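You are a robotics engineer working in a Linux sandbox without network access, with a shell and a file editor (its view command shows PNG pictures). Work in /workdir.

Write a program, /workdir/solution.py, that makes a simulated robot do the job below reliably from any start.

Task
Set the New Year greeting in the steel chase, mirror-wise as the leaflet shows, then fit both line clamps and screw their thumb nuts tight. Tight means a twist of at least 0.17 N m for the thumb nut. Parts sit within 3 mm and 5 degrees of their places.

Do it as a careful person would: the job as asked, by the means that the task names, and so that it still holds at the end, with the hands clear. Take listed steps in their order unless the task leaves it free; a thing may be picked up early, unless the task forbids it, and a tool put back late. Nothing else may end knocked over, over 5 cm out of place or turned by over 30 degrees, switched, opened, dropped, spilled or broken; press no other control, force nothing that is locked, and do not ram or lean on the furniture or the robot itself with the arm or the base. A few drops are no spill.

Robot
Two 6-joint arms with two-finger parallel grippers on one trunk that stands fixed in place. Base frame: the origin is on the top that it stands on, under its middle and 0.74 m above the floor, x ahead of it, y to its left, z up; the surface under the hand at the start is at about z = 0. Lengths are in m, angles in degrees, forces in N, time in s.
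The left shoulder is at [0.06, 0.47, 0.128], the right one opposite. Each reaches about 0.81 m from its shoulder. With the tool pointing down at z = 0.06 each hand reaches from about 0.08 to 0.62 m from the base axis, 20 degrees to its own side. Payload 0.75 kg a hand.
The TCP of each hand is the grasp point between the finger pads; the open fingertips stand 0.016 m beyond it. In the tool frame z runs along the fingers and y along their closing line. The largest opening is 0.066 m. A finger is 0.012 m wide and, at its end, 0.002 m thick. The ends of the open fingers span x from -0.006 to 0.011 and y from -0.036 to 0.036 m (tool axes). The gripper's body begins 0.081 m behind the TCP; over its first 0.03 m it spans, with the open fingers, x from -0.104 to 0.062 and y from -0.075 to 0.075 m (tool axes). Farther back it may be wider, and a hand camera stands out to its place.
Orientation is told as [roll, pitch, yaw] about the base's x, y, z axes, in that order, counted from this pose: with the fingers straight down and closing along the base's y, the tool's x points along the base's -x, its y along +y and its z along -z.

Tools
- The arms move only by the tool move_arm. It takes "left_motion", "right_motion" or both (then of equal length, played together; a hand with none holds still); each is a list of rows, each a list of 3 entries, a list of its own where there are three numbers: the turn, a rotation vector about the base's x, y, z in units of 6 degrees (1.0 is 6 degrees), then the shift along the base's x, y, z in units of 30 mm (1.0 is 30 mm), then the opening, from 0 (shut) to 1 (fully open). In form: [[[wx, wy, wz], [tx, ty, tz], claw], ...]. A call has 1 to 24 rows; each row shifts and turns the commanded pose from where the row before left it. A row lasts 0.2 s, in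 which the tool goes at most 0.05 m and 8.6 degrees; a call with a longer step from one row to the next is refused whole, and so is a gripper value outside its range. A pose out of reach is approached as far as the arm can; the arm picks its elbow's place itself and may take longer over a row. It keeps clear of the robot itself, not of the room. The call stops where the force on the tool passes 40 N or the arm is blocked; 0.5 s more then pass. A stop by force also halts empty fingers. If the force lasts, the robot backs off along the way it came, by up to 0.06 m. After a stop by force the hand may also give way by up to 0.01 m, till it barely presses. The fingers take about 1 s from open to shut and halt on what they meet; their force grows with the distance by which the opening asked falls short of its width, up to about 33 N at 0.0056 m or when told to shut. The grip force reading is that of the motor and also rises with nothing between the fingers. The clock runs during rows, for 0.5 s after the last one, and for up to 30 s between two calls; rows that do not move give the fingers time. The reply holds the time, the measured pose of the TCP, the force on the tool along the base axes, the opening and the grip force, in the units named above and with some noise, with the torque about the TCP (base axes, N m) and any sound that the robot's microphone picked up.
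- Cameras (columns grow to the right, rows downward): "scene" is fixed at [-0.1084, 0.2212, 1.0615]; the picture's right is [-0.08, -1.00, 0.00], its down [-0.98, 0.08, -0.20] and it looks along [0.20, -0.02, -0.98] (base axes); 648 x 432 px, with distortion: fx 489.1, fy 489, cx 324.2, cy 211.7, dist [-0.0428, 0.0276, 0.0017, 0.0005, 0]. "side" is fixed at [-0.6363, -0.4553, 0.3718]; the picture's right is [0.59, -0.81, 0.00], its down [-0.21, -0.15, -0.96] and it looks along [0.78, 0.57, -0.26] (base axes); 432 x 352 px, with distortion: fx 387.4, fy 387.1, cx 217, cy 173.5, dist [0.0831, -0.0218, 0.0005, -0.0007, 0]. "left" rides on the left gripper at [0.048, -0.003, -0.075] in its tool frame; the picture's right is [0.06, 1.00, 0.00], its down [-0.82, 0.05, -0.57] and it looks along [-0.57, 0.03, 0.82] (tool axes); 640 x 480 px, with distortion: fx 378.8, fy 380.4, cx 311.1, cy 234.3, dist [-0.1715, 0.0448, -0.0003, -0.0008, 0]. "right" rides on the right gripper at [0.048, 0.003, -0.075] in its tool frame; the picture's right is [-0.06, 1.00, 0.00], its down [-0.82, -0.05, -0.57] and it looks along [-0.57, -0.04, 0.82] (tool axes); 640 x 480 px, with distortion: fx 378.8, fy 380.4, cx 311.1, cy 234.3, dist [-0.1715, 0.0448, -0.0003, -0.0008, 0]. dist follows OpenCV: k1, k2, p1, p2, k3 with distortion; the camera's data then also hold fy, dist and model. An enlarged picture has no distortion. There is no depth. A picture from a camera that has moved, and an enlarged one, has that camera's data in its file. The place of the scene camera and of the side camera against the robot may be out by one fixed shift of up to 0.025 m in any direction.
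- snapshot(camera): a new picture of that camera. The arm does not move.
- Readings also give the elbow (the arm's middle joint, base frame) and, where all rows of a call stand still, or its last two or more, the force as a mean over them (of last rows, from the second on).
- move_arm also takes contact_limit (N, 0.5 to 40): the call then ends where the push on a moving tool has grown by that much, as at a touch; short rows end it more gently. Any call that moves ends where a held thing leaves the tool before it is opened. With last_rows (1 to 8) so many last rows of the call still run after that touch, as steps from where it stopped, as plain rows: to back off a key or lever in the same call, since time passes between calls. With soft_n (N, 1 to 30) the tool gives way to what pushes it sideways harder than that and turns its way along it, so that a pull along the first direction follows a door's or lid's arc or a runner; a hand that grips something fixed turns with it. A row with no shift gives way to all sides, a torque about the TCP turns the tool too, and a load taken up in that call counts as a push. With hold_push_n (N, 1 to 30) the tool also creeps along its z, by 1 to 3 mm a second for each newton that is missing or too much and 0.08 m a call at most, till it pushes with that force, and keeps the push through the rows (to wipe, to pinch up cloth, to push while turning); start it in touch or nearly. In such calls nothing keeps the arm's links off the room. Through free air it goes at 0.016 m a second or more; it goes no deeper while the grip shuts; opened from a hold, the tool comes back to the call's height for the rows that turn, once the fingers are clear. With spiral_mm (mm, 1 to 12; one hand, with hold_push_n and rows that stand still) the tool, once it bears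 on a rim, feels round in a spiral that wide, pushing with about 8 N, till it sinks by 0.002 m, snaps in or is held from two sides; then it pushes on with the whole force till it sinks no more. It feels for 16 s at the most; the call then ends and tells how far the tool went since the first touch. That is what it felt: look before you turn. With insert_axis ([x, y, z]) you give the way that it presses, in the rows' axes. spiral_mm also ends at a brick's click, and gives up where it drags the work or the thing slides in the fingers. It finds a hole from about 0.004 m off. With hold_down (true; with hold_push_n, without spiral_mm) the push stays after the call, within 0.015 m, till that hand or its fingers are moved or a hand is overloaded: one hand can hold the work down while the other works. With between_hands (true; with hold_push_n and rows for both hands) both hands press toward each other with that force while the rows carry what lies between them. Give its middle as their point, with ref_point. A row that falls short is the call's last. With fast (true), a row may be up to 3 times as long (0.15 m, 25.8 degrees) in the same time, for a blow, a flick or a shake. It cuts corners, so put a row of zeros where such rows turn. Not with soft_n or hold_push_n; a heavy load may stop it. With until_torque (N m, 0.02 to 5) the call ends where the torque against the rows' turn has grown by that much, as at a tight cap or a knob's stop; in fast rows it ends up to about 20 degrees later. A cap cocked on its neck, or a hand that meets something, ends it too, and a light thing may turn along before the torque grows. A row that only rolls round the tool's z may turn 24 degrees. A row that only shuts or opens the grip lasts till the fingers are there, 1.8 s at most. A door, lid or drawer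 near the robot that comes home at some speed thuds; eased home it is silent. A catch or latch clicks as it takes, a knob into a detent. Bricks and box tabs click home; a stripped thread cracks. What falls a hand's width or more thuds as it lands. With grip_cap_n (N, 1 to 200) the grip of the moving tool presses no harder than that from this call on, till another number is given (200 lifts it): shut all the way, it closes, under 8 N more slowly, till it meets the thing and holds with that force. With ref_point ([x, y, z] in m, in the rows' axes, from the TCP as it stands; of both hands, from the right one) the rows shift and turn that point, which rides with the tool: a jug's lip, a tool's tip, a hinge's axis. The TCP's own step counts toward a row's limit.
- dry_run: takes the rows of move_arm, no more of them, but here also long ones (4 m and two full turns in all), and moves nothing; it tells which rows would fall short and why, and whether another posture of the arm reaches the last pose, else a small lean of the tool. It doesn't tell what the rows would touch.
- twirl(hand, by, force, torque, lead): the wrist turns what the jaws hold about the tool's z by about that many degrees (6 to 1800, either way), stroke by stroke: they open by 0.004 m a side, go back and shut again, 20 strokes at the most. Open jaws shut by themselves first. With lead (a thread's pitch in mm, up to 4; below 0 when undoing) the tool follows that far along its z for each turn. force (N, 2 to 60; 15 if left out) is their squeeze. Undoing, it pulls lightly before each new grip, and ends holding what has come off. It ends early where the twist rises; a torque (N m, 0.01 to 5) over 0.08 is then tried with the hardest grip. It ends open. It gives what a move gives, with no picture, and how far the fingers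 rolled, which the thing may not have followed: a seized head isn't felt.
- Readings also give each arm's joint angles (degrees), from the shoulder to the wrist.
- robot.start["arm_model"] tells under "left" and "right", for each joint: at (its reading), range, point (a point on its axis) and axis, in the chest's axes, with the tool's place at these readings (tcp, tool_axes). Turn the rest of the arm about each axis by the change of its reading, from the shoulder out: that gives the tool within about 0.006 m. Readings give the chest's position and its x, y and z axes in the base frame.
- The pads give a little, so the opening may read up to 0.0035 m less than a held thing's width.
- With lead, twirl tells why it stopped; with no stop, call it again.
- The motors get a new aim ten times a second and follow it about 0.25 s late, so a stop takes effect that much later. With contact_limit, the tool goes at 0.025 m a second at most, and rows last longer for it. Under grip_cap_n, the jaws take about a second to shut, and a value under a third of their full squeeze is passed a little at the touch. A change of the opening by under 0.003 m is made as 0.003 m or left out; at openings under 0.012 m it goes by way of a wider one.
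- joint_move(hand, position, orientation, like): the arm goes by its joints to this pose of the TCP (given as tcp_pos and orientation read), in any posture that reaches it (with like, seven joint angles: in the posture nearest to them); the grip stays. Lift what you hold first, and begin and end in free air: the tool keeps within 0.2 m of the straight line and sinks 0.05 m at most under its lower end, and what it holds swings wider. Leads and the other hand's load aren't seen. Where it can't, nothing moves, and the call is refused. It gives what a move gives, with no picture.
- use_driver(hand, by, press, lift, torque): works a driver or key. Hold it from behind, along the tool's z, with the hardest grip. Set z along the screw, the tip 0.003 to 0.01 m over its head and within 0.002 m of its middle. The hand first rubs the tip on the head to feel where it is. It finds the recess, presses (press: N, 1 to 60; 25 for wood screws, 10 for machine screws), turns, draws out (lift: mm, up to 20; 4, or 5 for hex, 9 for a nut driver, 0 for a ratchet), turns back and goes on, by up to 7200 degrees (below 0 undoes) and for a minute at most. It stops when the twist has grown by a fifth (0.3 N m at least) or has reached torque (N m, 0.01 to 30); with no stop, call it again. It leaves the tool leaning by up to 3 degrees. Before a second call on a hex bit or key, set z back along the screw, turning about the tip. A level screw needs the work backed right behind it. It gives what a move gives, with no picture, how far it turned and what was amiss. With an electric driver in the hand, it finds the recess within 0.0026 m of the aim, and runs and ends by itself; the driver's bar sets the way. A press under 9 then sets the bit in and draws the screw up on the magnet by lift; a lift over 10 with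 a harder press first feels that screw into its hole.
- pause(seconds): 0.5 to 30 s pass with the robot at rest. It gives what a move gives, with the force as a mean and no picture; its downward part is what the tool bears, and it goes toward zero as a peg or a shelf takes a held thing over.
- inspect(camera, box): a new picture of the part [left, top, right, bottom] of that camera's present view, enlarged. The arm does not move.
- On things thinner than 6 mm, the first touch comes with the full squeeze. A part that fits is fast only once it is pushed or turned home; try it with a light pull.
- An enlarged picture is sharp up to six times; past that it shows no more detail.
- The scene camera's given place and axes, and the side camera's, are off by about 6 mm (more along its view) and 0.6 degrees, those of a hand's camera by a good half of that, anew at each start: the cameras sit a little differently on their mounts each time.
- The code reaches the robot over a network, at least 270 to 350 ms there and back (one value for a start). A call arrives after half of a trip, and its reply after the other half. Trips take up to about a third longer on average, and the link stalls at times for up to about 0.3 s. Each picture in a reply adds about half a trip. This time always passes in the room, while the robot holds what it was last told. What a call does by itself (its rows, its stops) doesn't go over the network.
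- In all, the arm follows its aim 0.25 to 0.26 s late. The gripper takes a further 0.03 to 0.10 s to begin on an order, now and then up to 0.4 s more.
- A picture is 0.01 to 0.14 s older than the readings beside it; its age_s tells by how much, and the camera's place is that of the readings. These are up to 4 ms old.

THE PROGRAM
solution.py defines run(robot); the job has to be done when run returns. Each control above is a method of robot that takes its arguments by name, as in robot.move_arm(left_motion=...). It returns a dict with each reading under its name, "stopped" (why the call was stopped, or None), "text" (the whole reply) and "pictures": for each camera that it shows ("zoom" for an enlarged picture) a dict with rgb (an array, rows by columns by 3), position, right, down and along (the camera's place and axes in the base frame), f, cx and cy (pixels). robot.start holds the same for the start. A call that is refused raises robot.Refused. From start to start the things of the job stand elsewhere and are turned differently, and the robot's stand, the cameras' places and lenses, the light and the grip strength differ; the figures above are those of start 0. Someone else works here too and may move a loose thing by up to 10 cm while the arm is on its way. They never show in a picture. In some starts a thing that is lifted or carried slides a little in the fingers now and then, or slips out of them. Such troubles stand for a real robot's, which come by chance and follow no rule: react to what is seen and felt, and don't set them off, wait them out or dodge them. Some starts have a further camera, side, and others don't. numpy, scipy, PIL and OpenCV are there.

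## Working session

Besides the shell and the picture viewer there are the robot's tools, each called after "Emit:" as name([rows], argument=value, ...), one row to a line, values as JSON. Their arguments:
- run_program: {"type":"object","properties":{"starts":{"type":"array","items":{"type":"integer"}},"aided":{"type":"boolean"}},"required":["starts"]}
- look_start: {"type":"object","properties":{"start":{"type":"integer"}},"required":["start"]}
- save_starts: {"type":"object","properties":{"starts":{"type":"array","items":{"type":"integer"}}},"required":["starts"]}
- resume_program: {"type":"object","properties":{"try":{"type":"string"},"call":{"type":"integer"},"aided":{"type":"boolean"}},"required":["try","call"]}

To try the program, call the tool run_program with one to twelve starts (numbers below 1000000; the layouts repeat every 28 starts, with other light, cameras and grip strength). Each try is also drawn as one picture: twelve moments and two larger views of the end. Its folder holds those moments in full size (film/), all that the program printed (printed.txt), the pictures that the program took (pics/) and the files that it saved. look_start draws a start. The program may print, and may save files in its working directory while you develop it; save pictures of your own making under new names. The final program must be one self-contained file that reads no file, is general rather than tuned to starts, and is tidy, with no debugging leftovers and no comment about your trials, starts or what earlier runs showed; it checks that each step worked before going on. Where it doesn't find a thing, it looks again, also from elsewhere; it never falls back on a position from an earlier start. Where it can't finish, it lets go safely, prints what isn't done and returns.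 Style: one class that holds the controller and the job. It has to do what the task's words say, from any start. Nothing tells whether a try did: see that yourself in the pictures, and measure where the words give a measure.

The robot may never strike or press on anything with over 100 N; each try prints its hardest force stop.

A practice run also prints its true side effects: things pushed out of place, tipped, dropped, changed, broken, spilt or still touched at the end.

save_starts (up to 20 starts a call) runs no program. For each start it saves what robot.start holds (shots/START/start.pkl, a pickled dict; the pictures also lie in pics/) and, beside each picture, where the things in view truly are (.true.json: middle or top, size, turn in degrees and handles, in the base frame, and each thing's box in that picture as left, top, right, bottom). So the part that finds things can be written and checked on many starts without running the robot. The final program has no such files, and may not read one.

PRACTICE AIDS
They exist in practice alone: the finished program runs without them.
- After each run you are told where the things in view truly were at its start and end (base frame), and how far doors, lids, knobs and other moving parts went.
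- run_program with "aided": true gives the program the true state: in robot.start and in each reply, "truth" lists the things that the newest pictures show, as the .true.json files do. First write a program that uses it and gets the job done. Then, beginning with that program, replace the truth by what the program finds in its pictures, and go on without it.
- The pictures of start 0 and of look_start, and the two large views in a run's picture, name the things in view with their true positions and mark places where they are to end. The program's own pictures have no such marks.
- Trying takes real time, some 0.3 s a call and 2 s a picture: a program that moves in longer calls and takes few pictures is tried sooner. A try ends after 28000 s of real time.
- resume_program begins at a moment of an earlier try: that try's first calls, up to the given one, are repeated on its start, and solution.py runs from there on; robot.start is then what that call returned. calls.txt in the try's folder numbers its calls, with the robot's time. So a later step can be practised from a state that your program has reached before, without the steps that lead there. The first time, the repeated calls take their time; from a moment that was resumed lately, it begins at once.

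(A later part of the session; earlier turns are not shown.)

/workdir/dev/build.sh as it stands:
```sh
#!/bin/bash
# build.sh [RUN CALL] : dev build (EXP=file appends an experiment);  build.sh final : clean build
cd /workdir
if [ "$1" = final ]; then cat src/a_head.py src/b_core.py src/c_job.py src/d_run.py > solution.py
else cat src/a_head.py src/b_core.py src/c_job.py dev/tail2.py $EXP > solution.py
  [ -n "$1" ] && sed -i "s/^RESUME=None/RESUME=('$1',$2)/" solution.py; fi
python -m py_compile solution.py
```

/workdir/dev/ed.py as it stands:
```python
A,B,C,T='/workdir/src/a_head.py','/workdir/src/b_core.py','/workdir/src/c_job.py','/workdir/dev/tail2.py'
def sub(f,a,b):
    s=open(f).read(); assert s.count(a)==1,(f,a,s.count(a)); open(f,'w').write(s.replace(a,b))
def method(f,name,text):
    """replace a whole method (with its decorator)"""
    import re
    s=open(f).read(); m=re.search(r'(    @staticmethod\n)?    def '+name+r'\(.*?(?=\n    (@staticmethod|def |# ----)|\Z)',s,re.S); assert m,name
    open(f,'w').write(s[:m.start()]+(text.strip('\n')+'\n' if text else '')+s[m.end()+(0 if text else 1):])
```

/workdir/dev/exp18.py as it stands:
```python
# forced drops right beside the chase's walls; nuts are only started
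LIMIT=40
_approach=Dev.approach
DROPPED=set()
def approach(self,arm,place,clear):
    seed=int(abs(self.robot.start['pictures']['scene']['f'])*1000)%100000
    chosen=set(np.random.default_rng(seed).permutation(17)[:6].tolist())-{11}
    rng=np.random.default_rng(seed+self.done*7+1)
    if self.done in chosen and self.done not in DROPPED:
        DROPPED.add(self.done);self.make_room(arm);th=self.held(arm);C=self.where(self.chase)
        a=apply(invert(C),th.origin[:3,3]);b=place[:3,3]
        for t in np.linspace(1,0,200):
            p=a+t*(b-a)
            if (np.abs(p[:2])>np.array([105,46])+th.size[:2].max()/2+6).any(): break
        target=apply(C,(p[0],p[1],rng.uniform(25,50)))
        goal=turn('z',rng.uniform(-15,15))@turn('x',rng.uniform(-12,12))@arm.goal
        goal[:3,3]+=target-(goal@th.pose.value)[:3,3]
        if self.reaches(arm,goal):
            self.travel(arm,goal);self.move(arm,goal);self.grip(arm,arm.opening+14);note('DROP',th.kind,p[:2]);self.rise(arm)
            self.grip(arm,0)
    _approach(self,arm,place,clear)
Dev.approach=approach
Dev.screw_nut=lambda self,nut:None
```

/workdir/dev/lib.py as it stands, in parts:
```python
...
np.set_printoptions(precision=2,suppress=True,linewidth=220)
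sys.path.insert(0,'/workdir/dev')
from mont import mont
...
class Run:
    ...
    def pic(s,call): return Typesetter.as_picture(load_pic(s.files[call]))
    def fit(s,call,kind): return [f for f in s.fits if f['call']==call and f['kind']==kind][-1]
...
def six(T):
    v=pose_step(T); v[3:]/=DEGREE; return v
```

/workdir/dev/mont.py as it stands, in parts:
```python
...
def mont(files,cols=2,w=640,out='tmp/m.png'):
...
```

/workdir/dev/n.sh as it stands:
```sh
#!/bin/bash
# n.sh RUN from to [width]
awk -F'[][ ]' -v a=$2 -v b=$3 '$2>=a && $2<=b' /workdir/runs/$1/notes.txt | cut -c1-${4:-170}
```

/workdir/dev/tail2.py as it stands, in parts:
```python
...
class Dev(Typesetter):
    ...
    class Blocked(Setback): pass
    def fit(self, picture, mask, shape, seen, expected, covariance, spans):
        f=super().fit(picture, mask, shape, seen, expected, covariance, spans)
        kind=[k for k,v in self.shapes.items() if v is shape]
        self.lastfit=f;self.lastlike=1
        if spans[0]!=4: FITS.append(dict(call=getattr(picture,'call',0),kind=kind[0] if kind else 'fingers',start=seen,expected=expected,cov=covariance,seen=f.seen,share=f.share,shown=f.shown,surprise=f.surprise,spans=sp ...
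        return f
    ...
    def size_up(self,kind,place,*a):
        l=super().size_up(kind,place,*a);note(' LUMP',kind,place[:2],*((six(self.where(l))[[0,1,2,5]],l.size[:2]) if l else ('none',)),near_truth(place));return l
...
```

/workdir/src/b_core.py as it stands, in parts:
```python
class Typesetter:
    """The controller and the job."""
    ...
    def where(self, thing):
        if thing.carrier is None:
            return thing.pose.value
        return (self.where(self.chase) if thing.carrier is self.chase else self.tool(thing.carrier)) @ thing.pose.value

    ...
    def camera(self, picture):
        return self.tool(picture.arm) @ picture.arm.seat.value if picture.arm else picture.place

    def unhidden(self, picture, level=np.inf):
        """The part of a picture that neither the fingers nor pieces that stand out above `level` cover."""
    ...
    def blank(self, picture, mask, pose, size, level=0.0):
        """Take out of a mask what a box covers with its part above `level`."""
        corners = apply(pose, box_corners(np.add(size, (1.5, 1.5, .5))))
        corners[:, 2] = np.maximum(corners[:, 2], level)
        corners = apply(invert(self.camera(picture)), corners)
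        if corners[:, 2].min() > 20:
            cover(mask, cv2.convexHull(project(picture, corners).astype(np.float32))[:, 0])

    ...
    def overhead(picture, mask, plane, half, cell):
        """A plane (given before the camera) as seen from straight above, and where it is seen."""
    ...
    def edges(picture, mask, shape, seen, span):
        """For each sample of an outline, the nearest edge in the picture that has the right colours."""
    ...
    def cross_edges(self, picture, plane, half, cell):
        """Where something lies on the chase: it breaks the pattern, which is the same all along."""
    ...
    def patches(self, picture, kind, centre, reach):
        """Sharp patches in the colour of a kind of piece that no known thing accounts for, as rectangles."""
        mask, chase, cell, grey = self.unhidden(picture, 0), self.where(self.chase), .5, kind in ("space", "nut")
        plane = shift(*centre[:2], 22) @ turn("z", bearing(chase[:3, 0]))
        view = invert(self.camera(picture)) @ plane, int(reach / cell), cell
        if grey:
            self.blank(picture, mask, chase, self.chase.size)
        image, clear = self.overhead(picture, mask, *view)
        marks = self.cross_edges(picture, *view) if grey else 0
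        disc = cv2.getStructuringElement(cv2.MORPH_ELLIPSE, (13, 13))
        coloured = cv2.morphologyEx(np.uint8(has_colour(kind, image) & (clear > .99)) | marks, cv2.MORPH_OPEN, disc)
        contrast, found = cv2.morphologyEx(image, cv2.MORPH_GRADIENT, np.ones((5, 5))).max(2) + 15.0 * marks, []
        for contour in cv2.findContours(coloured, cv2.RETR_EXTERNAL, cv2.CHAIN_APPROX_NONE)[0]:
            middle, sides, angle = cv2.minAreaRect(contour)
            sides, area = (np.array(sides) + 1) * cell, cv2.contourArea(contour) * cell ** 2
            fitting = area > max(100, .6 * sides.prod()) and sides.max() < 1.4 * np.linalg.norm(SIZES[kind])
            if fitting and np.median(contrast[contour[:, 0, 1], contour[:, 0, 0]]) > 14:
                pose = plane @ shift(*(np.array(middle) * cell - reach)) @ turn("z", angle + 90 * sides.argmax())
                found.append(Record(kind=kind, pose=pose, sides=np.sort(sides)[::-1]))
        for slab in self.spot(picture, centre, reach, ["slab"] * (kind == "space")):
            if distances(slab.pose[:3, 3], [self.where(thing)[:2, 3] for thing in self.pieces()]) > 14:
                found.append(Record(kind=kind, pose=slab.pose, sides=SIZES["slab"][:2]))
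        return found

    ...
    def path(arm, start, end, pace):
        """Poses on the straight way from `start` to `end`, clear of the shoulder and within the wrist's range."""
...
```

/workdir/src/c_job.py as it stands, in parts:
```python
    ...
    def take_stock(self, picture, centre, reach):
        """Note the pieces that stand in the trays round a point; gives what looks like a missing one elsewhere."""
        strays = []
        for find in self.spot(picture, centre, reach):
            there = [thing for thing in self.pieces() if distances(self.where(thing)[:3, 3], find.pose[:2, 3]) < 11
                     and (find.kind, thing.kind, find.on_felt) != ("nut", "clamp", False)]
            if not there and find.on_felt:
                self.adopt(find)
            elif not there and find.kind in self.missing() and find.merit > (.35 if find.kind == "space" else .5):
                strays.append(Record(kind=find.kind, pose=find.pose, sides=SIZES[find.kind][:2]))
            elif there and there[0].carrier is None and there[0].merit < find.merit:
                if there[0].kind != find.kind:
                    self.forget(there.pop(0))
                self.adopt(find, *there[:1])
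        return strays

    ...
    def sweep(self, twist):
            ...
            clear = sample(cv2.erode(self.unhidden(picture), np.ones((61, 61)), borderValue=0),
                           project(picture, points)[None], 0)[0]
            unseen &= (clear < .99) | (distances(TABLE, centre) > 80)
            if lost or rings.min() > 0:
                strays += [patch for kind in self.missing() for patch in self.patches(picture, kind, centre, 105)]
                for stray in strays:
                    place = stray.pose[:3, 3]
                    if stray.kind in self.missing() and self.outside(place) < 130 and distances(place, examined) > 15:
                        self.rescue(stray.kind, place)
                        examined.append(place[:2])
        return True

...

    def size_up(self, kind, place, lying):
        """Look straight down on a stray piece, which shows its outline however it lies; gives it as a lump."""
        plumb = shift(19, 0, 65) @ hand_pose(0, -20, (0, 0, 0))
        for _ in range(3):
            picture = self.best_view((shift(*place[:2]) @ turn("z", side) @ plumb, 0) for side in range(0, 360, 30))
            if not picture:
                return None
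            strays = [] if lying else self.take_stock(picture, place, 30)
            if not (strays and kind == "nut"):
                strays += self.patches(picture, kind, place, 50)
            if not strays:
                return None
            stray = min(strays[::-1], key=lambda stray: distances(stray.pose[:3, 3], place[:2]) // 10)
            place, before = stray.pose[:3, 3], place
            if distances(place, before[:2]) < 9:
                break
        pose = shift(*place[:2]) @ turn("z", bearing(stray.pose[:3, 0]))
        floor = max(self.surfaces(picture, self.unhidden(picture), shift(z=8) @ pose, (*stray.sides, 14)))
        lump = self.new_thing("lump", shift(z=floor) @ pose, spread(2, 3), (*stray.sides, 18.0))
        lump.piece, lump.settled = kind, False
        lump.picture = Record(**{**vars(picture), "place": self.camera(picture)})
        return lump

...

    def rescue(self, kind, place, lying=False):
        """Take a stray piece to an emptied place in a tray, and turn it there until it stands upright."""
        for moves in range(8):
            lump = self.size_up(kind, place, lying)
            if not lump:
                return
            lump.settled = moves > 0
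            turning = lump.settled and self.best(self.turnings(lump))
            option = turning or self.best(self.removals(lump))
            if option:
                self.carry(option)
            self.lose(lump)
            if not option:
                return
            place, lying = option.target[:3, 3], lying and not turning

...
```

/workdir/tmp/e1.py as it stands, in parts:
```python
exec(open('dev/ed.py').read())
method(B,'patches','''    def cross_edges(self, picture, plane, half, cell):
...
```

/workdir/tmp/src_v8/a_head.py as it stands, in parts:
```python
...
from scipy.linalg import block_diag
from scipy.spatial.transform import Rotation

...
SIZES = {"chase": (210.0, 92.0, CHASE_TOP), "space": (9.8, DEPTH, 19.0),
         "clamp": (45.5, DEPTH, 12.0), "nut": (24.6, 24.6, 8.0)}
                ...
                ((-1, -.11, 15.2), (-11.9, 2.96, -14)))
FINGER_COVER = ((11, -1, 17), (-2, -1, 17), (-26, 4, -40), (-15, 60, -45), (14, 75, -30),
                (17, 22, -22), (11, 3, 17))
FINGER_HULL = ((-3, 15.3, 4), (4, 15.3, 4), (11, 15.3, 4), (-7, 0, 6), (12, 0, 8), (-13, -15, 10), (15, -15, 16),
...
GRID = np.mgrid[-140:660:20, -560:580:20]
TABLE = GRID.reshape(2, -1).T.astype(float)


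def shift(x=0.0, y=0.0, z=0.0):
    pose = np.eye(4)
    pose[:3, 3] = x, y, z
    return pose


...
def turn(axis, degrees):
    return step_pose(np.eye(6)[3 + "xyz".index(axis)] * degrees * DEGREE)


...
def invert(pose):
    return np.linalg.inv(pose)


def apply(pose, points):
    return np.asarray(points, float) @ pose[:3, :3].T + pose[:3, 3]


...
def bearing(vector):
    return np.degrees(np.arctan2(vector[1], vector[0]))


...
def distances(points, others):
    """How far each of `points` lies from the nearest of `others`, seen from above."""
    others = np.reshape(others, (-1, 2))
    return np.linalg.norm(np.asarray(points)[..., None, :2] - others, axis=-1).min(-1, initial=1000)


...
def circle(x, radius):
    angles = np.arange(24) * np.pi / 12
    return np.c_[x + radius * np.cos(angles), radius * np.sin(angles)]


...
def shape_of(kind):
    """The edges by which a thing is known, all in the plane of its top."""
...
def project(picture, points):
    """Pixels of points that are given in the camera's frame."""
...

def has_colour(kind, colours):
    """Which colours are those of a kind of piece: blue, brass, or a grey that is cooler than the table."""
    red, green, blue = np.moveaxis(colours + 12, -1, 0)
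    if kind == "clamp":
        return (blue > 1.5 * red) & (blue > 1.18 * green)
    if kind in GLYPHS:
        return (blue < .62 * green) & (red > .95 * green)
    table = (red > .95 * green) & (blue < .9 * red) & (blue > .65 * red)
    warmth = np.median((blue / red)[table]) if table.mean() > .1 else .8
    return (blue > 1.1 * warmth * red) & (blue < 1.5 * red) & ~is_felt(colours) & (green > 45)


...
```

```bash
cd /workdir; for r in 1118 1045 1046 1048; do echo == $r; f=runs/042_start$r/notes.txt; n=$(grep -n "DROP" $f | tail -1 | cut -d: -f1); tail -n +$n $f | grep -v "track\|arrive\|release\|picked\|TEXT\|STEP\|STOP" | head -17 | cut -c1-165; done
```

```text
== 1118
[474 714s] DROP space [-120.3  -43.5]
[476 717s] SETBACK the space slipped out
[480 722s]    spot [441. -79.] 90 6:0.84@440,-132,7/112 space:0.37@417,-49,0/106
[484 732s]    spot [416.9 -49.1] 30 
[484 732s]  LUMP space [416.9 -49.1] none true space [421. -50.  10.] tilt 0
[489 740s]    spot [403.  -25.2] 90 space:0.26@417,-49,0/105
[493 746s]    spot [365. -25.] 90 Y:0.77@343,27,16/95
[493 746s]    spot [365. -25.] 105 slab:0.35@346,37,16/95
[497 753s]    spot [512. -36.] 90 
[501 759s]    spot [ 511.8 -137.3] 90 2:0.84@505,-161,7/112 6:0.84@440,-131,7/112 star:0.68@479,-227,7/40
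[505 765s]    spot [ 490. -150.] 90 2:0.83@505,-161,7/112 6:0.80@439,-132,7/112 star:0.77@479,-228,7/112
[509 771s]    spot [ 460. -120.] 90 6:0.81@440,-131,7/112
[513 778s]    spot [ 357.7 -170. ] 90 clamp:0.96@358,-196,7/112 6:0.76@440,-132,7/112
[517 784s]    spot [ 316.7 -110. ] 90 clamp:0.96@358,-196,7/112
[524 798s]    spot [323.6  18.2] 90 P:0.88@342,63,8/94 P:0.87@343,48,8/95 H:0.86@339,96,8/95 A:0.84@340,79,8/95 Y:0.78@345,33,8/96 space:0.45@416,-49,0/106
[524 798s]    spot [323.6  18.2] 105 slab:0.51@344,94,8/5
[531 812s]    spot [300. -20.] 90 P:0.86@342,64,8/96 P:0.84@343,49,8/96 Y:0.77@345,34,8/96 space:0.26@383,19,8/5
== 1045
[78 116s] DROP space [-106.8  -61.1]
[80 118s] SETBACK the space slipped out
[84 122s]    spot [175.9 220. ] 90 
[84 122s]    spot [175.9 220. ] 105 slab:0.58@232,324,7/0
[88 131s]    spot [177.1 223.9] 30 space:0.29@178,222,0/99
[88 131s]  LUMP space [177.1 223.9] none true space [178. 219.  10.] tilt 180
[93 138s]    spot [133.6 183.6] 90 space:0.24@166,126,8/147
[97 145s]    spot [128.9 297.8] 90 P:0.89@175,374,7/-90 2:0.84@176,323,7/-90
[101 151s]    spot [203.3 301.7] 90 P:0.89@175,374,7/-90 2:0.85@175,322,7/-91 6:0.84@226,270,7/-90 A:0.82@225,322,7/-90 star:0.78@225,374,7/-90 Y:0.76@276,270,7/-89
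[105 158s]    spot [233.3 173.3] 90 space:0.30@178,222,0/98
[105 158s]    spot [233.3 173.3] 105 slab:0.63@282,273,7/-0
[109 164s]    spot [200. 120.] 90 
[113 171s]    spot [136.8  66.3] 90 
[113 171s]    spot [136.8  66.3] 105 slab:0.56@96,18,16/58
[117 179s]    spot [96.2 18.5] 30 
[117 179s]  LUMP space [96.2 18.5] none true 7 [ 148. -147.   19.] tilt 0
[122 188s]    spot [ 71.4 151.4] 90 
== 1046
[763 1114s] DROP nut [-123.8   27.4]
[765 1117s] SETBACK the nut slipped out
[773 1124s]    spot [135.9 220. ] 90 
[777 1130s]    spot [ 86.7 214.2] 90 6:0.86@84,222,7/-90
[781 1137s]    spot [137.9 107.9] 90 nut:0.86@139,126,0/-0 P:0.83@147,25,8/-79 7:0.79@104,24,8/-80 Y:0.79@144,40,8/-80 clamp:0.72@137,83,8/100 star:0.72@101,42,8/-80
[785 1145s]    spot [139.2 125.5] 30 
[785 1145s]  LUMP nut [139.2 125.5] none true clamp [138.  85.  14.] tilt 0
[790 1153s]    spot [ 97.1 102.9] 90 nut:0.84@141,126,0/-0 P:0.83@147,25,8/-80 7:0.78@105,24,8/-81 2:0.78@107,11,8/-81 Y:0.77@141,49,16/-80 star:0.75@100,50,16/-79 c
[794 1160s]    spot [193.3 130. ] 90 
[798 1166s]    spot [192.5 262.5] 90 
[802 1172s]    spot [107.5 340.8] 90 
[806 1178s]    spot [ 93.3 343.3] 90 
[811 1185s]    spot [ 60. 310.] 90 6:0.82@84,222,7/-88
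[815 1194s]    spot [176. 360.] 90 
[819 1201s]    spot [244.4 306.7] 90 
[823 1210s]    spot [327.5 325.1] 30 
[823 1210s]  LUMP nut [327.5 325.1] none true clamp [138.  85.  14.] tilt 0
== 1048
[786 1122s] DROP nut [124.2 -21. ]
[788 1126s] SETBACK the nut slipped out
[796 1137s]    spot [ 221. -159.] 90 
[800 1145s]    spot [ 205.3 -109.3] 30 
[800 1145s]  LUMP nut [ 205.3 -109.3] none true clamp [185. -46.  14.] tilt 0
[805 1152s]    spot [ 173.6 -139.1] 90 space:0.30@200,-115,7/108
[809 1159s]    spot [150.  -77.5] 90 H:0.79@211,7,8/109 2:0.78@166,6,8/-70 star:0.70@173,-11,8/-70 clamp:0.67@184,-47,8/-71 space:0.57@215,-6,8/109
[813 1166s]    spot [242.2 -60. ] 90 H:0.81@210,7,8/109 space:0.60@215,-7,8/109
[817 1172s]    spot [ 283.3 -160. ] 90 
[821 1178s]    spot [ 296.7 -243.3] 90 
[825 1188s]    spot [ 394.6 -243.8] 30 
[830 1194s]    spot [ 408.6 -200.5] 30 
[830 1194s]  LUMP nut [ 394.6 -243.8] none true clamp [185. -46.  14.] tilt 0
[835 1203s]    spot [ 244. -284.] 90 
[839 1209s]    spot [ 200. -240.] 90 R:0.83@161,-281,7/-64
[843 1216s]    spot [ 120.  -253.3] 90 V:0.83@93,-256,7/-64
[847 1222s]    spot [  63.8 -233.8] 90 V:0.83@93,-257,7/-64
```

```bash
cd /workdir; cat > dev/multi.py <<'E'
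# multi.py cols width RUN:call ...
import sys;sys.path.insert(0,'/workdir/dev')
from lib import *
ims=[];Rs={}
for a in sys.argv[3:]:
    r,c=a.split(':');R=Rs.setdefault(r,None) or Run(r);Rs[r]=R;im=cv2.imread(R.files[int(c)])
    cv2.putText(im,a[9:],(5,25),0,.9,(255,0,255),2);ims.append(im)
mont(ims,int(sys.argv[1]),int(sys.argv[2]))
E
python dev/multi.py 4 400 042_start1118:480 042_start1045:84 042_start1046:781 042_start1048:796 042_start1118:484 042_start1045:88 042_start1046:785 042_start1048:800
```

```text
(no output)
```

View /workdir/tmp/m.png

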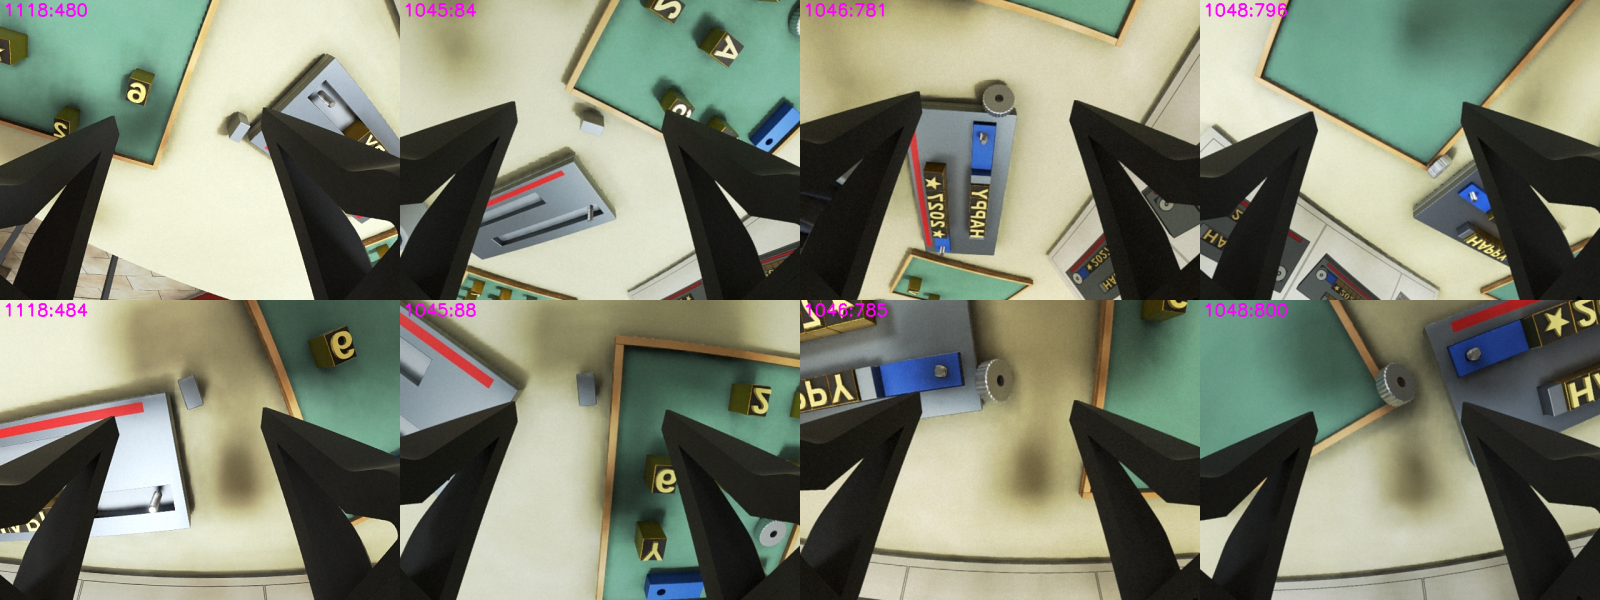

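```bash
cd /workdir; cat > dev/state.py <<'E'
import sys;sys.path.insert(0,'/workdir/dev')
from lib import *
SH={k:shape_of(k) for k in SIZES};_R={}
def state(run,call):
    """the job as at the last STEP before a call, and that call's picture with its camera fixed"""
    R=_R[run]=_R.get(run) or Run(run)
    job=Typesetter.__new__(Typesetter);vars(job).update(pickle.loads(R.L['saves'][max(k for k in R.L['saves'] if k<=call)]));job.shapes=SH
    c=R.fit(call,'camera');arm=[a for a in job.arms if a.name==c['arm']][0]
    p=R.pic(call);p.arm=arm;arm.seat.value=c['seat'];arm.opening=c['op'];job.tool=lambda a:c['tool'];job.chase.pose.value=c['chase']
    return job,p
E
cat > tmp/d1.py <<'E'
import sys;sys.path.insert(0,'/workdir/dev')
from state import *
ims=[]
for run,call,kind,ctr in(('042_start1118',484,'space',(417,-49)),('042_start1045',88,'space',(177,224)),('042_start1046',785,'nut',(139,125)),('042_start1048',800,'nut',(205,-109))):
    job,p=state(run,call);chase=job.where(job.chase)
    plane=shift(*ctr,22)@turn('z',bearing(chase[:3,0]));view=invert(job.camera(p))@plane,100,.5
    mask=job.unhidden(p,0);job.blank(p,mask,chase,job.chase.size)
    im,clear=job.overhead(p,mask,*view)
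    r,g,b=np.moveaxis(im+12,-1,0);table=(r>.95*g)&(b<.9*r)&(b>.65*r)
    R,G,Bb=np.moveaxis(p.image+12,-1,0);T=(R>.95*G)&(Bb<.9*R)&(Bb>.65*R)
    print(run,'warmth',np.median((b/r)[table]).round(2),table.mean().round(2),'whole',np.median((Bb/R)[T]).round(2),'centre',im[96:104,96:104].mean((0,1)),(b/r)[96:104,96:104].mean().round(2))
    ims+=[np.uint8(im[...,::-1]),cv2.applyColorMap(np.uint8(np.clip((b/r-.6)*500,0,255)),cv2.COLORMAP_JET),np.uint8(np.dstack([has_colour(kind,im)*255,has_colour(kind,im)*(clear>.99)*255,job.cross_edges(p,*view)*255]))]
mont(ims,6,230)
E
python tmp/d1.py
```

```text
042_start1118 warmth 0.72 0.75 whole 0.82 centre [123.51 129.97 134.5 ] 1.08
042_start1045 warmth 0.74 0.53 whole 0.83 centre [81.47 88.66 89.52] 1.08
042_start1046 warmth 0.69 0.64 whole 0.82 centre [88.82 82.78 60.42] 0.72
042_start1048 warmth 0.78 0.53 whole 0.85 centre [111.57 119.65 111.4 ] 1.0
```

View /workdir/tmp/m.png

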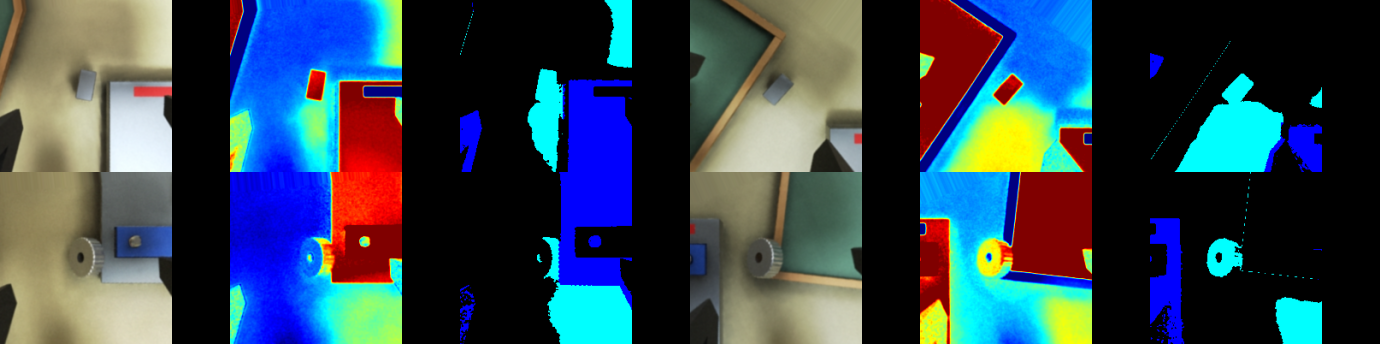

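```bash
cd /workdir; mkdir -p tmp/src_v9; cp src/*.py tmp/src_v9/; python - <<'E'
exec(open('dev/ed.py').read())
sub(A,'''def has_colour(kind, colours):
    """Which colours are those of a kind of piece: blue, brass, or a grey that is cooler than the table."""''','''def has_colour(kind, colours, cooler):
    """Which colours are those of a kind of piece: blue, brass, or a grey that much cooler than the table."""''')
sub(A,'(blue > 1.1 * warmth * red)','(blue > cooler * warmth * red)')
sub(A,'''from scipy.spatial''','''from scipy.ndimage import binary_fill_holes
from scipy.spatial''')
sub(B,'''        marks = self.cross_edges(picture, *view) if grey else 0
        disc = cv2.getStructuringElement(cv2.MORPH_ELLIPSE, (13, 13))
        coloured = cv2.morphologyEx(np.uint8(has_colour(kind, image) & (clear > .99)) | marks, cv2.MORPH_OPEN, disc)
''','''        marks = self.cross_edges(picture, *view) if grey else 0
        disc, contours = cv2.getStructuringElement(cv2.MORPH_ELLIPSE, (13, 13)), []
        for cooler in (1.25, 1.1) if grey else (1,):
            coloured = np.uint8(binary_fill_holes(has_colour(kind, image, cooler)) & (clear > .99)) | marks
            contours += cv2.findContours(cv2.morphologyEx(coloured, cv2.MORPH_OPEN, disc),
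                                         cv2.RETR_EXTERNAL, cv2.CHAIN_APPROX_NONE)[0]
''')
sub(B,'''        for contour in cv2.findContours(coloured, cv2.RETR_EXTERNAL, cv2.CHAIN_APPROX_NONE)[0]:''','''        for contour in contours:''')
E
cat > tmp/d2.py <<'E'
import sys,re;sys.path.insert(0,'/workdir/dev')
from state import *
old={};exec(''.join(open(f'tmp/src_v9/{n}.py').read() for n in('a_head','b_core','c_job')),old)
for run,first,kind,true in(('042_start1118',476,'space',(417,-49)),('042_start1045',80,'space',(177,222)),('042_start1046',765,'nut',(139,125)),('042_start1048',788,'nut',(203,-110))):
    V=[(int(m[1]),np.array(m[2].replace('-',' -').split(),float),int(m[3])) for m in re.finditer(r'\[(\d+) \d+s\]    spot \[(.*?)\] (90|30) ',open(f'runs/{run}/notes.txt').read()) if int(m[1])>first][:60]
    T={k:[0,0,0,0] for k in('old','new')};sizes=[]
    for call,ctr,r in V:
        job,p=state(run,call);job.spot=lambda *a:[]
        for k,fn in(('old',old['Typesetter'].patches),('new',Typesetter.patches)):
            F=fn(job,p,kind,ctr,105 if r==90 else 50);near=[f for f in F if distances(f.pose[:3,3],true)<18]
            T[k][2*(r==30)]+=bool(near);T[k][2*(r==30)+1]+=len({tuple(np.round(f.pose[:2,3]/25)) for f in F if distances(f.pose[:3,3],true)>=18})
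            if k=='new' and r==30: sizes+=[np.r_[f.pose[:2,3],f.sides].round().tolist() for f in near[-1:]]
    print(run,len(V),'hit/false wide, hit/false plumb',T,sizes[:3])
E
python tmp/d2.py
```

```text
042_start1118 60 hit/false wide, hit/false plumb {'old': [5, 3, 0, 1], 'new': [5, 6, 1, 1]} [[417.0, -49.0, 18.0, 10.0]]
042_start1045 60 hit/false wide, hit/false plumb {'old': [6, 3, 0, 0], 'new': [6, 2, 1, 1]} [[178.0, 222.0, 17.0, 10.0]]
042_start1046 60 hit/false wide, hit/false plumb {'old': [0, 7, 0, 0], 'new': [0, 10, 0, 0]} []
042_start1048 60 hit/false wide, hit/false plumb {'old': [4, 8, 0, 1], 'new': [5, 15, 1, 1]} [[202.0, -101.0, 21.0, 20.0]]
```

```bash
cd /workdir; python - <<'E'
exec(open('dev/ed.py').read())
sub(C,'''                strays.append(Record(kind=find.kind, pose=find.pose, sides=SIZES[find.kind][:2]))''','''                strays.append(Stray(find.kind, find.pose, SIZES[find.kind][:2], find.kind == "nut"))''')
sub(B,'''Record(kind=kind, pose=pose, sides=np.sort(sides)[::-1])''','''Stray(kind, pose, np.sort(sides)[::-1], False)''')
sub(B,'''Record(kind=kind, pose=slab.pose, sides=SIZES["slab"][:2])''','''Stray(kind, slab.pose, SIZES["slab"][:2], False)''')
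sub(A,'''import re
''','''import re
from collections import namedtuple
''')
sub(A,'''TABLE = GRID.reshape(2, -1).T.astype(float)
''','''TABLE = GRID.reshape(2, -1).T.astype(float)

# What looks like a fallen piece; it is `sure` where its outline cannot be mistaken.
Stray = namedtuple("Stray", "kind pose sides sure")
''')
sub(C,'''self.rescue(stray.kind, place)''','''self.rescue(stray.kind, place, known=[stray] * stray.sure)''')
sub(C,'''    def size_up(self, kind, place, lying):
        """Look straight down on a stray piece, which shows its outline however it lies; gives it as a lump."""
''','''    def size_up(self, kind, place, lying, known):
        """Look straight down on a stray piece, which shows its outline however it lies; gives it as a lump.

        Steel may mirror the table and not show from there; what is `known` of it then has to do.
        """
''')
sub(C,'''            if not (strays and kind == "nut"):
                strays += self.patches(picture, kind, place, 50)
''','''            if not any(stray.sure for stray in strays):
                strays += self.patches(picture, kind, place, 50) or known
''')
sub(C,'''    def rescue(self, kind, place, lying=False):''','''    def rescue(self, kind, place, lying=False, known=()):''')
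sub(C,'''self.size_up(kind, place, lying)''','''self.size_up(kind, place, lying, () if moves else known)''')
E
dev/n.sh 042_start1047 598 680 150 | grep -v "track chase\|spot\|STEP\|arrive" | head -50; echo; dev/n.sh 042_start1146 835 862 150 | head -20; dev/n.sh 042_start1068 370 392 150 | grep -v "track chase\|spot\|STEP\|arrive"
```

```text
[601 842s]   picked [-1.   0.  -0.3] op 46.7 N 33.1
[606 850s] STOP stopped in row 4 (left hand): the held thing left the tool; the commanded pose is now the 
[606 850s] SETBACK stopped in row 4 (left hand): the held thing left the tool; the commanded pose is now the measured one
[612 857s]   release [-183.7  -29.3    4.9   -0.1    0.3   56.2] err [ 0.3  0.2 -1.1] F [1.6 1.7 3.1] op 17.0
[619 865s]  plan left clamp cost 0.9 head 180 tilt 0 [191.4 193.8]
[622 874s]    track clamp  OK sh 0.79 vis 1.00 like 1.00 surp 1.7 [ 1.3  0.2  3.4  0.  -0.1 -0.2]
[624 877s]    track clamp  OK sh 0.71 vis 1.00 like 1.00 surp 1.6 [ 1.1  0.1  2.5 -0.  -0.1  0. ]
[626 878s]    track clamp  OK sh 0.64 vis 1.00 like 1.00 surp 1.5 [ 0.7 -0.1  1.5  0.  -0.1  0. ]
[627 880s]   picked [-0.6  0.  -1.5] op 17.3 N 32.9
[631 888s]    track clamp held OK sh 0.54 vis 0.65 like 0.98 surp 1.4 [-0.2 -0.1  1.7  0.1 -0.1 -0.2]
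[633 890s]    track clamp held OK sh 0.84 vis 0.63 like 0.97 surp 2.3 [ 3.4  0.1  1.8  0.  -5.3  0.3]
[634 892s]   above [ -74.2   22.6   33.6    2.3    0.2 -179.9] err [-0.2  1.5  0.2] F [ 8.3  7.  -1.5] op 17.3
[636 902s] STOP stopped in row 2 (left hand): it sank and bears again, or is held from two sides; the comm
[636 902s] TEXT ['the left tool went since the first touch: [-0.0001, -0.0024, -0.0124]']
[636 902s]   sunk/2 [ -71.6   21.9   15.8    4.9   -0.4 -179.9] err [0. 0. 0.] F [ 0.1 -0.2  3.7] op 17.3
[640 927s] TEXT ['the left tool went since the first touch: [-0.0004, 0.0007, 0.0]']
[642 930s] SETBACK the clamp does not go in
[642 930s]   sunk/4 [ -73.4   17.5   61.8    1.5    0.1 -179.9] err [-1.2 -3.4  5.2] F [-4.3 -5.  -2.3] op 17.3
[645 932s]    track clamp held OK sh 0.85 vis 0.63 like 0.98 surp 1.1 [ 1.1  0.   1.3 -0.1 -0.5 -0. ]
[647 934s]    track clamp held OK sh 0.87 vis 0.63 like 0.99 surp 0.9 [ 1.   0.1  1.1  0.1 -0.2  0. ]
[648 936s]   above [ -74.    20.5   34.7    4.    -0.  -179.9] err [-0.3 -0.5  1.2] F [0.8 1.6 2.5] op 17.3
[649 937s]   sunk/1 [-73.3  21.3  23.9  -4.    0.1 179.7] err [0.3 0.3 0.4] F [1.5 1.1 3.9] op 17.3
[653 962s] TEXT ['the left tool went since the first touch: [-0.0002, 0.0012, 0.0001]']
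[655 964s] SETBACK the clamp does not go in
[655 964s]   sunk/4 [-76.5  20.6  58.9  -2.6  -0.1 178.8] err [-2.7 -0.3  1.4] F [-6.  -4.1 -2.2] op 17.3
[658 966s]    track clamp held OK sh 0.86 vis 0.63 like 0.98 surp 1.1 [ 0.7  0.   0.7 -0.1 -0.5  0. ]
[660 968s]    track clamp held OK sh 0.89 vis 0.63 like 1.00 surp 0.6 [ 0.5  0.   0.7  0.1 -0.1 -0. ]
[661 970s]   above [ -73.6   21.3   33.7    4.    -0.4 -179.7] err [0.  0.3 0.1] F [2.3 1.1 3.2] op 17.3
[662 972s]   sunk/1 [-73.   20.4  22.8  -3.5  -0.4 179.9] err [ 0.7 -0.7 -0.7] F [1.3 1.9 3.4] op 17.3
[666 996s] TEXT ['the left tool went since the first touch: [-0.0009, 0.0014, 0.0004]']
[668 998s] SETBACK the clamp does not go in
[668 998s]   sunk/4 [-75.5  19.8  60.5  -2.5  -1.9 177.7] err [-1.6 -0.6  2.6] F [-8.6 -5.2 -1.3] op 17.3
[673 1008s]   release [-173.3  -28.    11.     0.    -0.6   -1.9] err [1.8 0.3 4.9] F [-1.6 -2.6 21.7] op 17.3
[675 1012s]  REVIEW space
[679 1019s]    track space  OK sh 1.00 vis 0.61 like 1.00 surp 0.8 [-0.   0.3  0.2 -0.2  0.  -0.2]
[679 1019s]   PLACED space [ 0.4  0.3 -0.  -0.2  0.   0.1] chase [ 184.7   23.9 -101. ]
[679 1019s] SETBACK the clamp needs a new grip

[836 1196s]    track nut  OK sh 0.98 vis 1.00 like 1.00 surp 0.8 [ 0.1 -0.1  0.1  0.   0.  -0.1]
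[837 1198s]   arrive [ 1.2  0.2 -0.2] calls 1
[838 1198s]    track nut  OK sh 1.00 vis 1.00 like 1.00 surp 0.2 [ 0.  -0.  -0.1  0.  -0.   0.1]
[839 1200s]   picked [-1.5  0.  -1. ] op 23.2 N 33.0
[843 1205s]    track nut held OK sh 1.00 vis 0.86 like 1.00 surp 0.3 [-0.1 -0.1 -0.1  0.1  0.  -0. ]
[843 1205s]    track chase  OK sh 1.00 vis 0.20 like 1.00 surp 0.9 [-0.1  0.  -0.5  0.1 -0.   0. ]
[845 1207s]    track nut held OK sh 1.00 vis 0.86 like 1.00 surp 0.2 [ 0.  -0.1 -0.1  0.1 -0.  -0. ]
[845 1207s]    track chase  OK sh 0.80 vis 0.22 like 1.00 surp 0.7 [ 0.4 -0.3 -0.3  0.  -0.1  0. ]
[846 1208s]   above [-85.1  20.5  36.4  -0.1  -0.1  21.6] err [ 0.9 -0.4  3.4] F [ 2.2 -1.1  3.2] op 23.2
[847 1210s]   sunk/1 [-86.2  21.3  26.8   0.   -0.   21.8] err [-0.2  0.3  3.3] F [ 5.  -4.5 15.3] op 23.2
[848 1210s]    track nut held OK sh 0.99 vis 0.86 like 1.00 surp 1.8 [ 0.2 -0.4 -0.2  0.1  0.1 -0. ]
[848 1210s]    track chase  FAIL sh 0.49 vis 0.15 like 1.00 surp 0.6 [ 0.1  0.1  0.2 -0.   0.  -0. ]
[848 1210s]    track chase  FAIL sh 0.28 vis 0.15 like 1.00 surp 0.6 [-2.9  0.1  0.3 -0.  -0.  -0.1]
[853 1216s]    track chase  OK sh 0.99 vis 0.22 like 1.00 surp 0.2 [-1.3  3.2 -0.  -0.  -0.  -1.8]
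[857 1220s]    track chase  OK sh 1.00 vis 0.34 like 1.00 surp 0.7 [ 0.2  0.1  0.2 -0.  -0.   0.1]
[861 1223s]    track chase  OK sh 1.00 vis 0.25 like 1.00 surp 0.4 [ 0.   0.1  0.1  0.  -0.   0. ]
[861 1223s] SETBACK the chase was lost from sight
[862 1224s] STEP 15 nut
[371 570s]    track P  OK sh 0.98 vis 1.00 like 0.95 surp 1.2 [-0.   0.   0.5 -0.  -0.1  0.1]
[372 572s]   picked [-1.   0.  -1.6] op 17.0 N 28.2
[376 577s]    track P held OK sh 0.85 vis 0.72 like 0.88 surp 0.2 [ 0.1 -0.  -0.1  0.  -0.3  0. ]
[378 579s]    track P held OK sh 0.86 vis 0.72 like 0.91 surp 0.1 [ 0.1  0.   0.   0.  -0.1  0. ]
[379 581s]   above [-20.2  20.3  15.9  -0.   -0.1  -0.3] err [ 0.5 -0.7 -4.1] F [-9.1 11.6  2.7] op 17.0
[381 601s] TEXT ['the right tool went since the first touch: [0.001, -0.0012, -0.0001]']
[383 603s] SETBACK the P does not go in
[383 603s]   sunk/4 [-15.7  21.8  38.2  -2.8  -0.4   2.5] err [  2.7   1.  -11. ] F [-16.1  20.6   1.4] op 17.0
[386 606s]    track P held OK sh 0.85 vis 0.72 like 0.88 surp 0.7 [-0.2  0.  -0.2 -0.  -0.2 -0. ]
[388 608s]    track P held OK sh 0.84 vis 0.72 like 0.87 surp 0.2 [-0.1  0.  -0.2 -0.  -0.  -0.1]
[389 610s]   above [-19.4  18.8  16.9  -0.3  -0.1   0. ] err [ 1.3 -2.  -3.2] F [ 11.3 -14.7  -3.4] op 17.0
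[391 615s] STOP stopped in row 2 (right hand): it sank and bears again, or is held from two sides; the com
[391 615s] TEXT ['the right tool went since the first touch: [0.0, -0.0005, -0.0074]']
[391 615s]   sunk/2 [-23.1  21.7   7.2   0.2   0.7  -0. ] err [0. 0. 0.] F [-10.2  12.3   5.9] op 17.0
```

```bash
cd /workdir; cat > tmp/d3.py <<'E'
import sys;sys.path.insert(0,'/workdir/dev')
from lib import *
R=Run('042_start1146');ims=[]
for c in(845,848):
    f=[f for f in R.fits if f['call']==c and f['kind']=='chase'][0];p=R.pic(c);m=cv2.imdecode(f['mask'],0).astype(np.float32)/255
    sh=shape_of('chase');e=Typesetter.edges(p,m,sh,f['seen'],2);px=project(p,apply(f['seen'],sh.points));im=cv2.imread(R.files[c])
    print(six(invert(f['expected'])@f['start']))
    ok=e.found*(np.abs(((px-e.pixels)*e.normals).sum(1))<1.2)
    for x,o,w in zip(px,ok,e.weights):
        if w: cv2.circle(im,tuple(np.round(x).astype(int)),2 if w>.5 else 1,(0,int(255*o),int(255*(1-o))),-1)
    ims.append(im)
mont(ims,2,640)
E
python tmp/d3.py; grep -h "track chase  OK" runs/04[12]_*/notes.txt | awk '{print $7}' | sort -n | head -30 | tr '\n' ' '
```

```text
[-4. -4. -0. -0.  0. -0.]
[-4. -2.  0. -0. -0.  0.]
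0.56 0.62 0.68 0.72 0.73 0.73 0.73 0.74 0.74 0.74 0.75 0.75 0.75 0.75 0.75 0.75 0.75 0.75 0.75 0.76 0.76 0.76 0.76 0.76 0.76 0.77 0.77 0.77 0.77 0.77 
```

View /workdir/tmp/m.png

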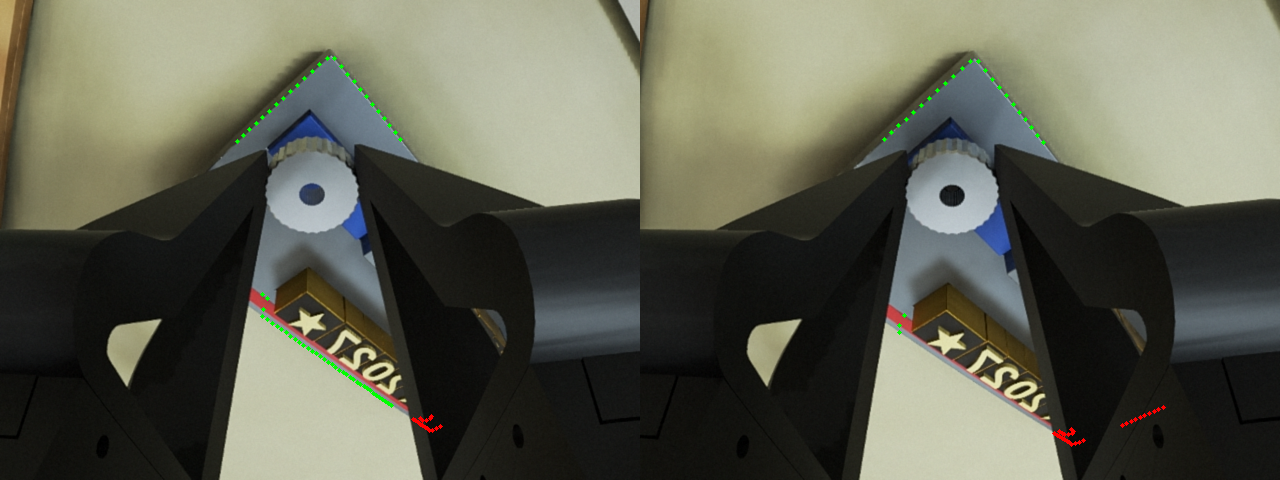

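```bash
cd /workdir; cat > tmp/d4.py <<'E'
import sys;sys.path.insert(0,'/workdir/dev')
from state import *
NEW=((11, -1, 17), (-2, -1, 17), (-26, 4, -40), (-44, 4, -85), (-44, 90, -85), (14, 75, -30), (17, 22, -22), (11, 3, 17))
ims=[]
for run,c in(('042_start1146',848),('042_start1118',480),('042_start1068',378),('042_start1047',633),('042_start1045',88),('042_start1047',626)):
    job,p=state(run,c);im=np.uint8(np.clip(p.image[...,::-1]**.6*9,0,255)).copy()
    for P,col in((FINGER_COVER,(0,0,255)),(NEW,(0,255,0))):
        for side in(-1,1):
            f=(np.array(P)+(0,p.arm.opening/2,0))*(1,side,1)
            cv2.polylines(im,[np.round(project(p,apply(invert(p.arm.seat.value),f))).astype(np.int32)],True,col,2)
    ims.append(im)
mont(ims,3,420)
E
python tmp/d4.py
```

```text
(no output)
```

View /workdir/tmp/m.png

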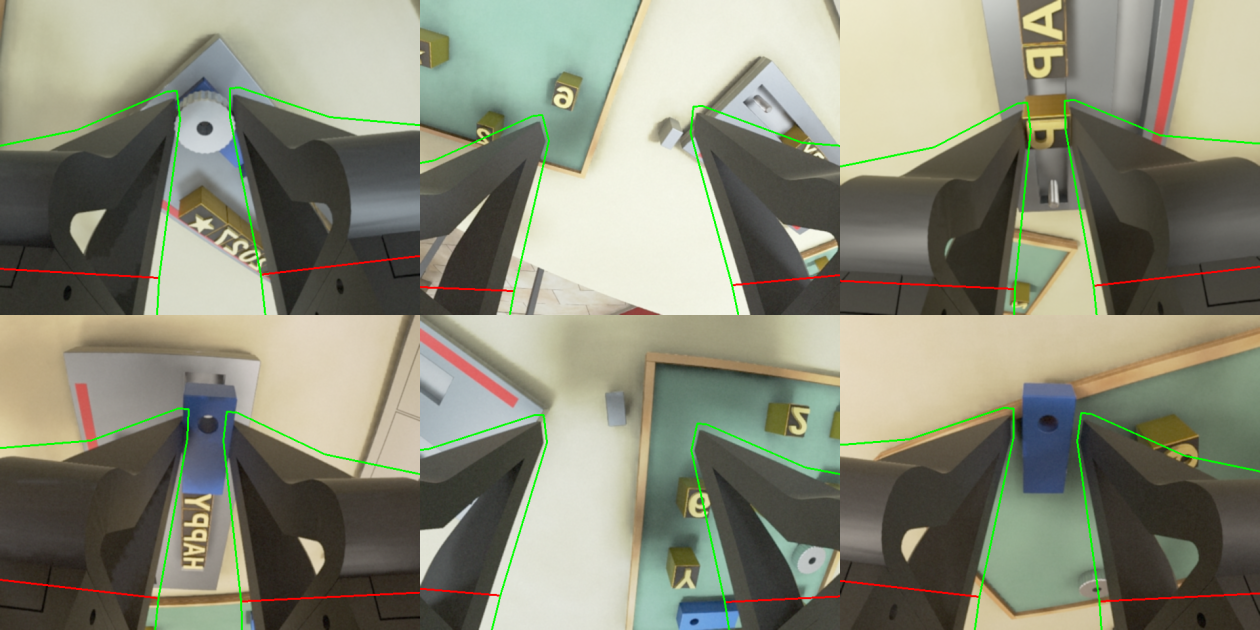

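```bash
cd /workdir; python - <<'E'
exec(open('dev/ed.py').read())
sub(A,'''(-26, 4, -40), (-15, 60, -45), (14, 75, -30),
                (17, 22, -22), (11, 3, 17))''','''(-26, 4, -40), (-44, 4, -85), (-44, 90, -85), (14, 75, -30),
                (17, 22, -22), (11, 3, 17))''')
E
sed -e 's/chosen=set(np.random.default_rng(seed).permutation(17)\[:6\].tolist())-{11}/chosen=set(np.random.default_rng(seed).permutation(17)[:2].tolist())|{0,6,15,16}/' dev/exp18.py > dev/exp19.py; grep -c "{0,6,15,16}" dev/exp19.py; EXP=dev/exp19.py dev/build.sh
```

```text
1
```

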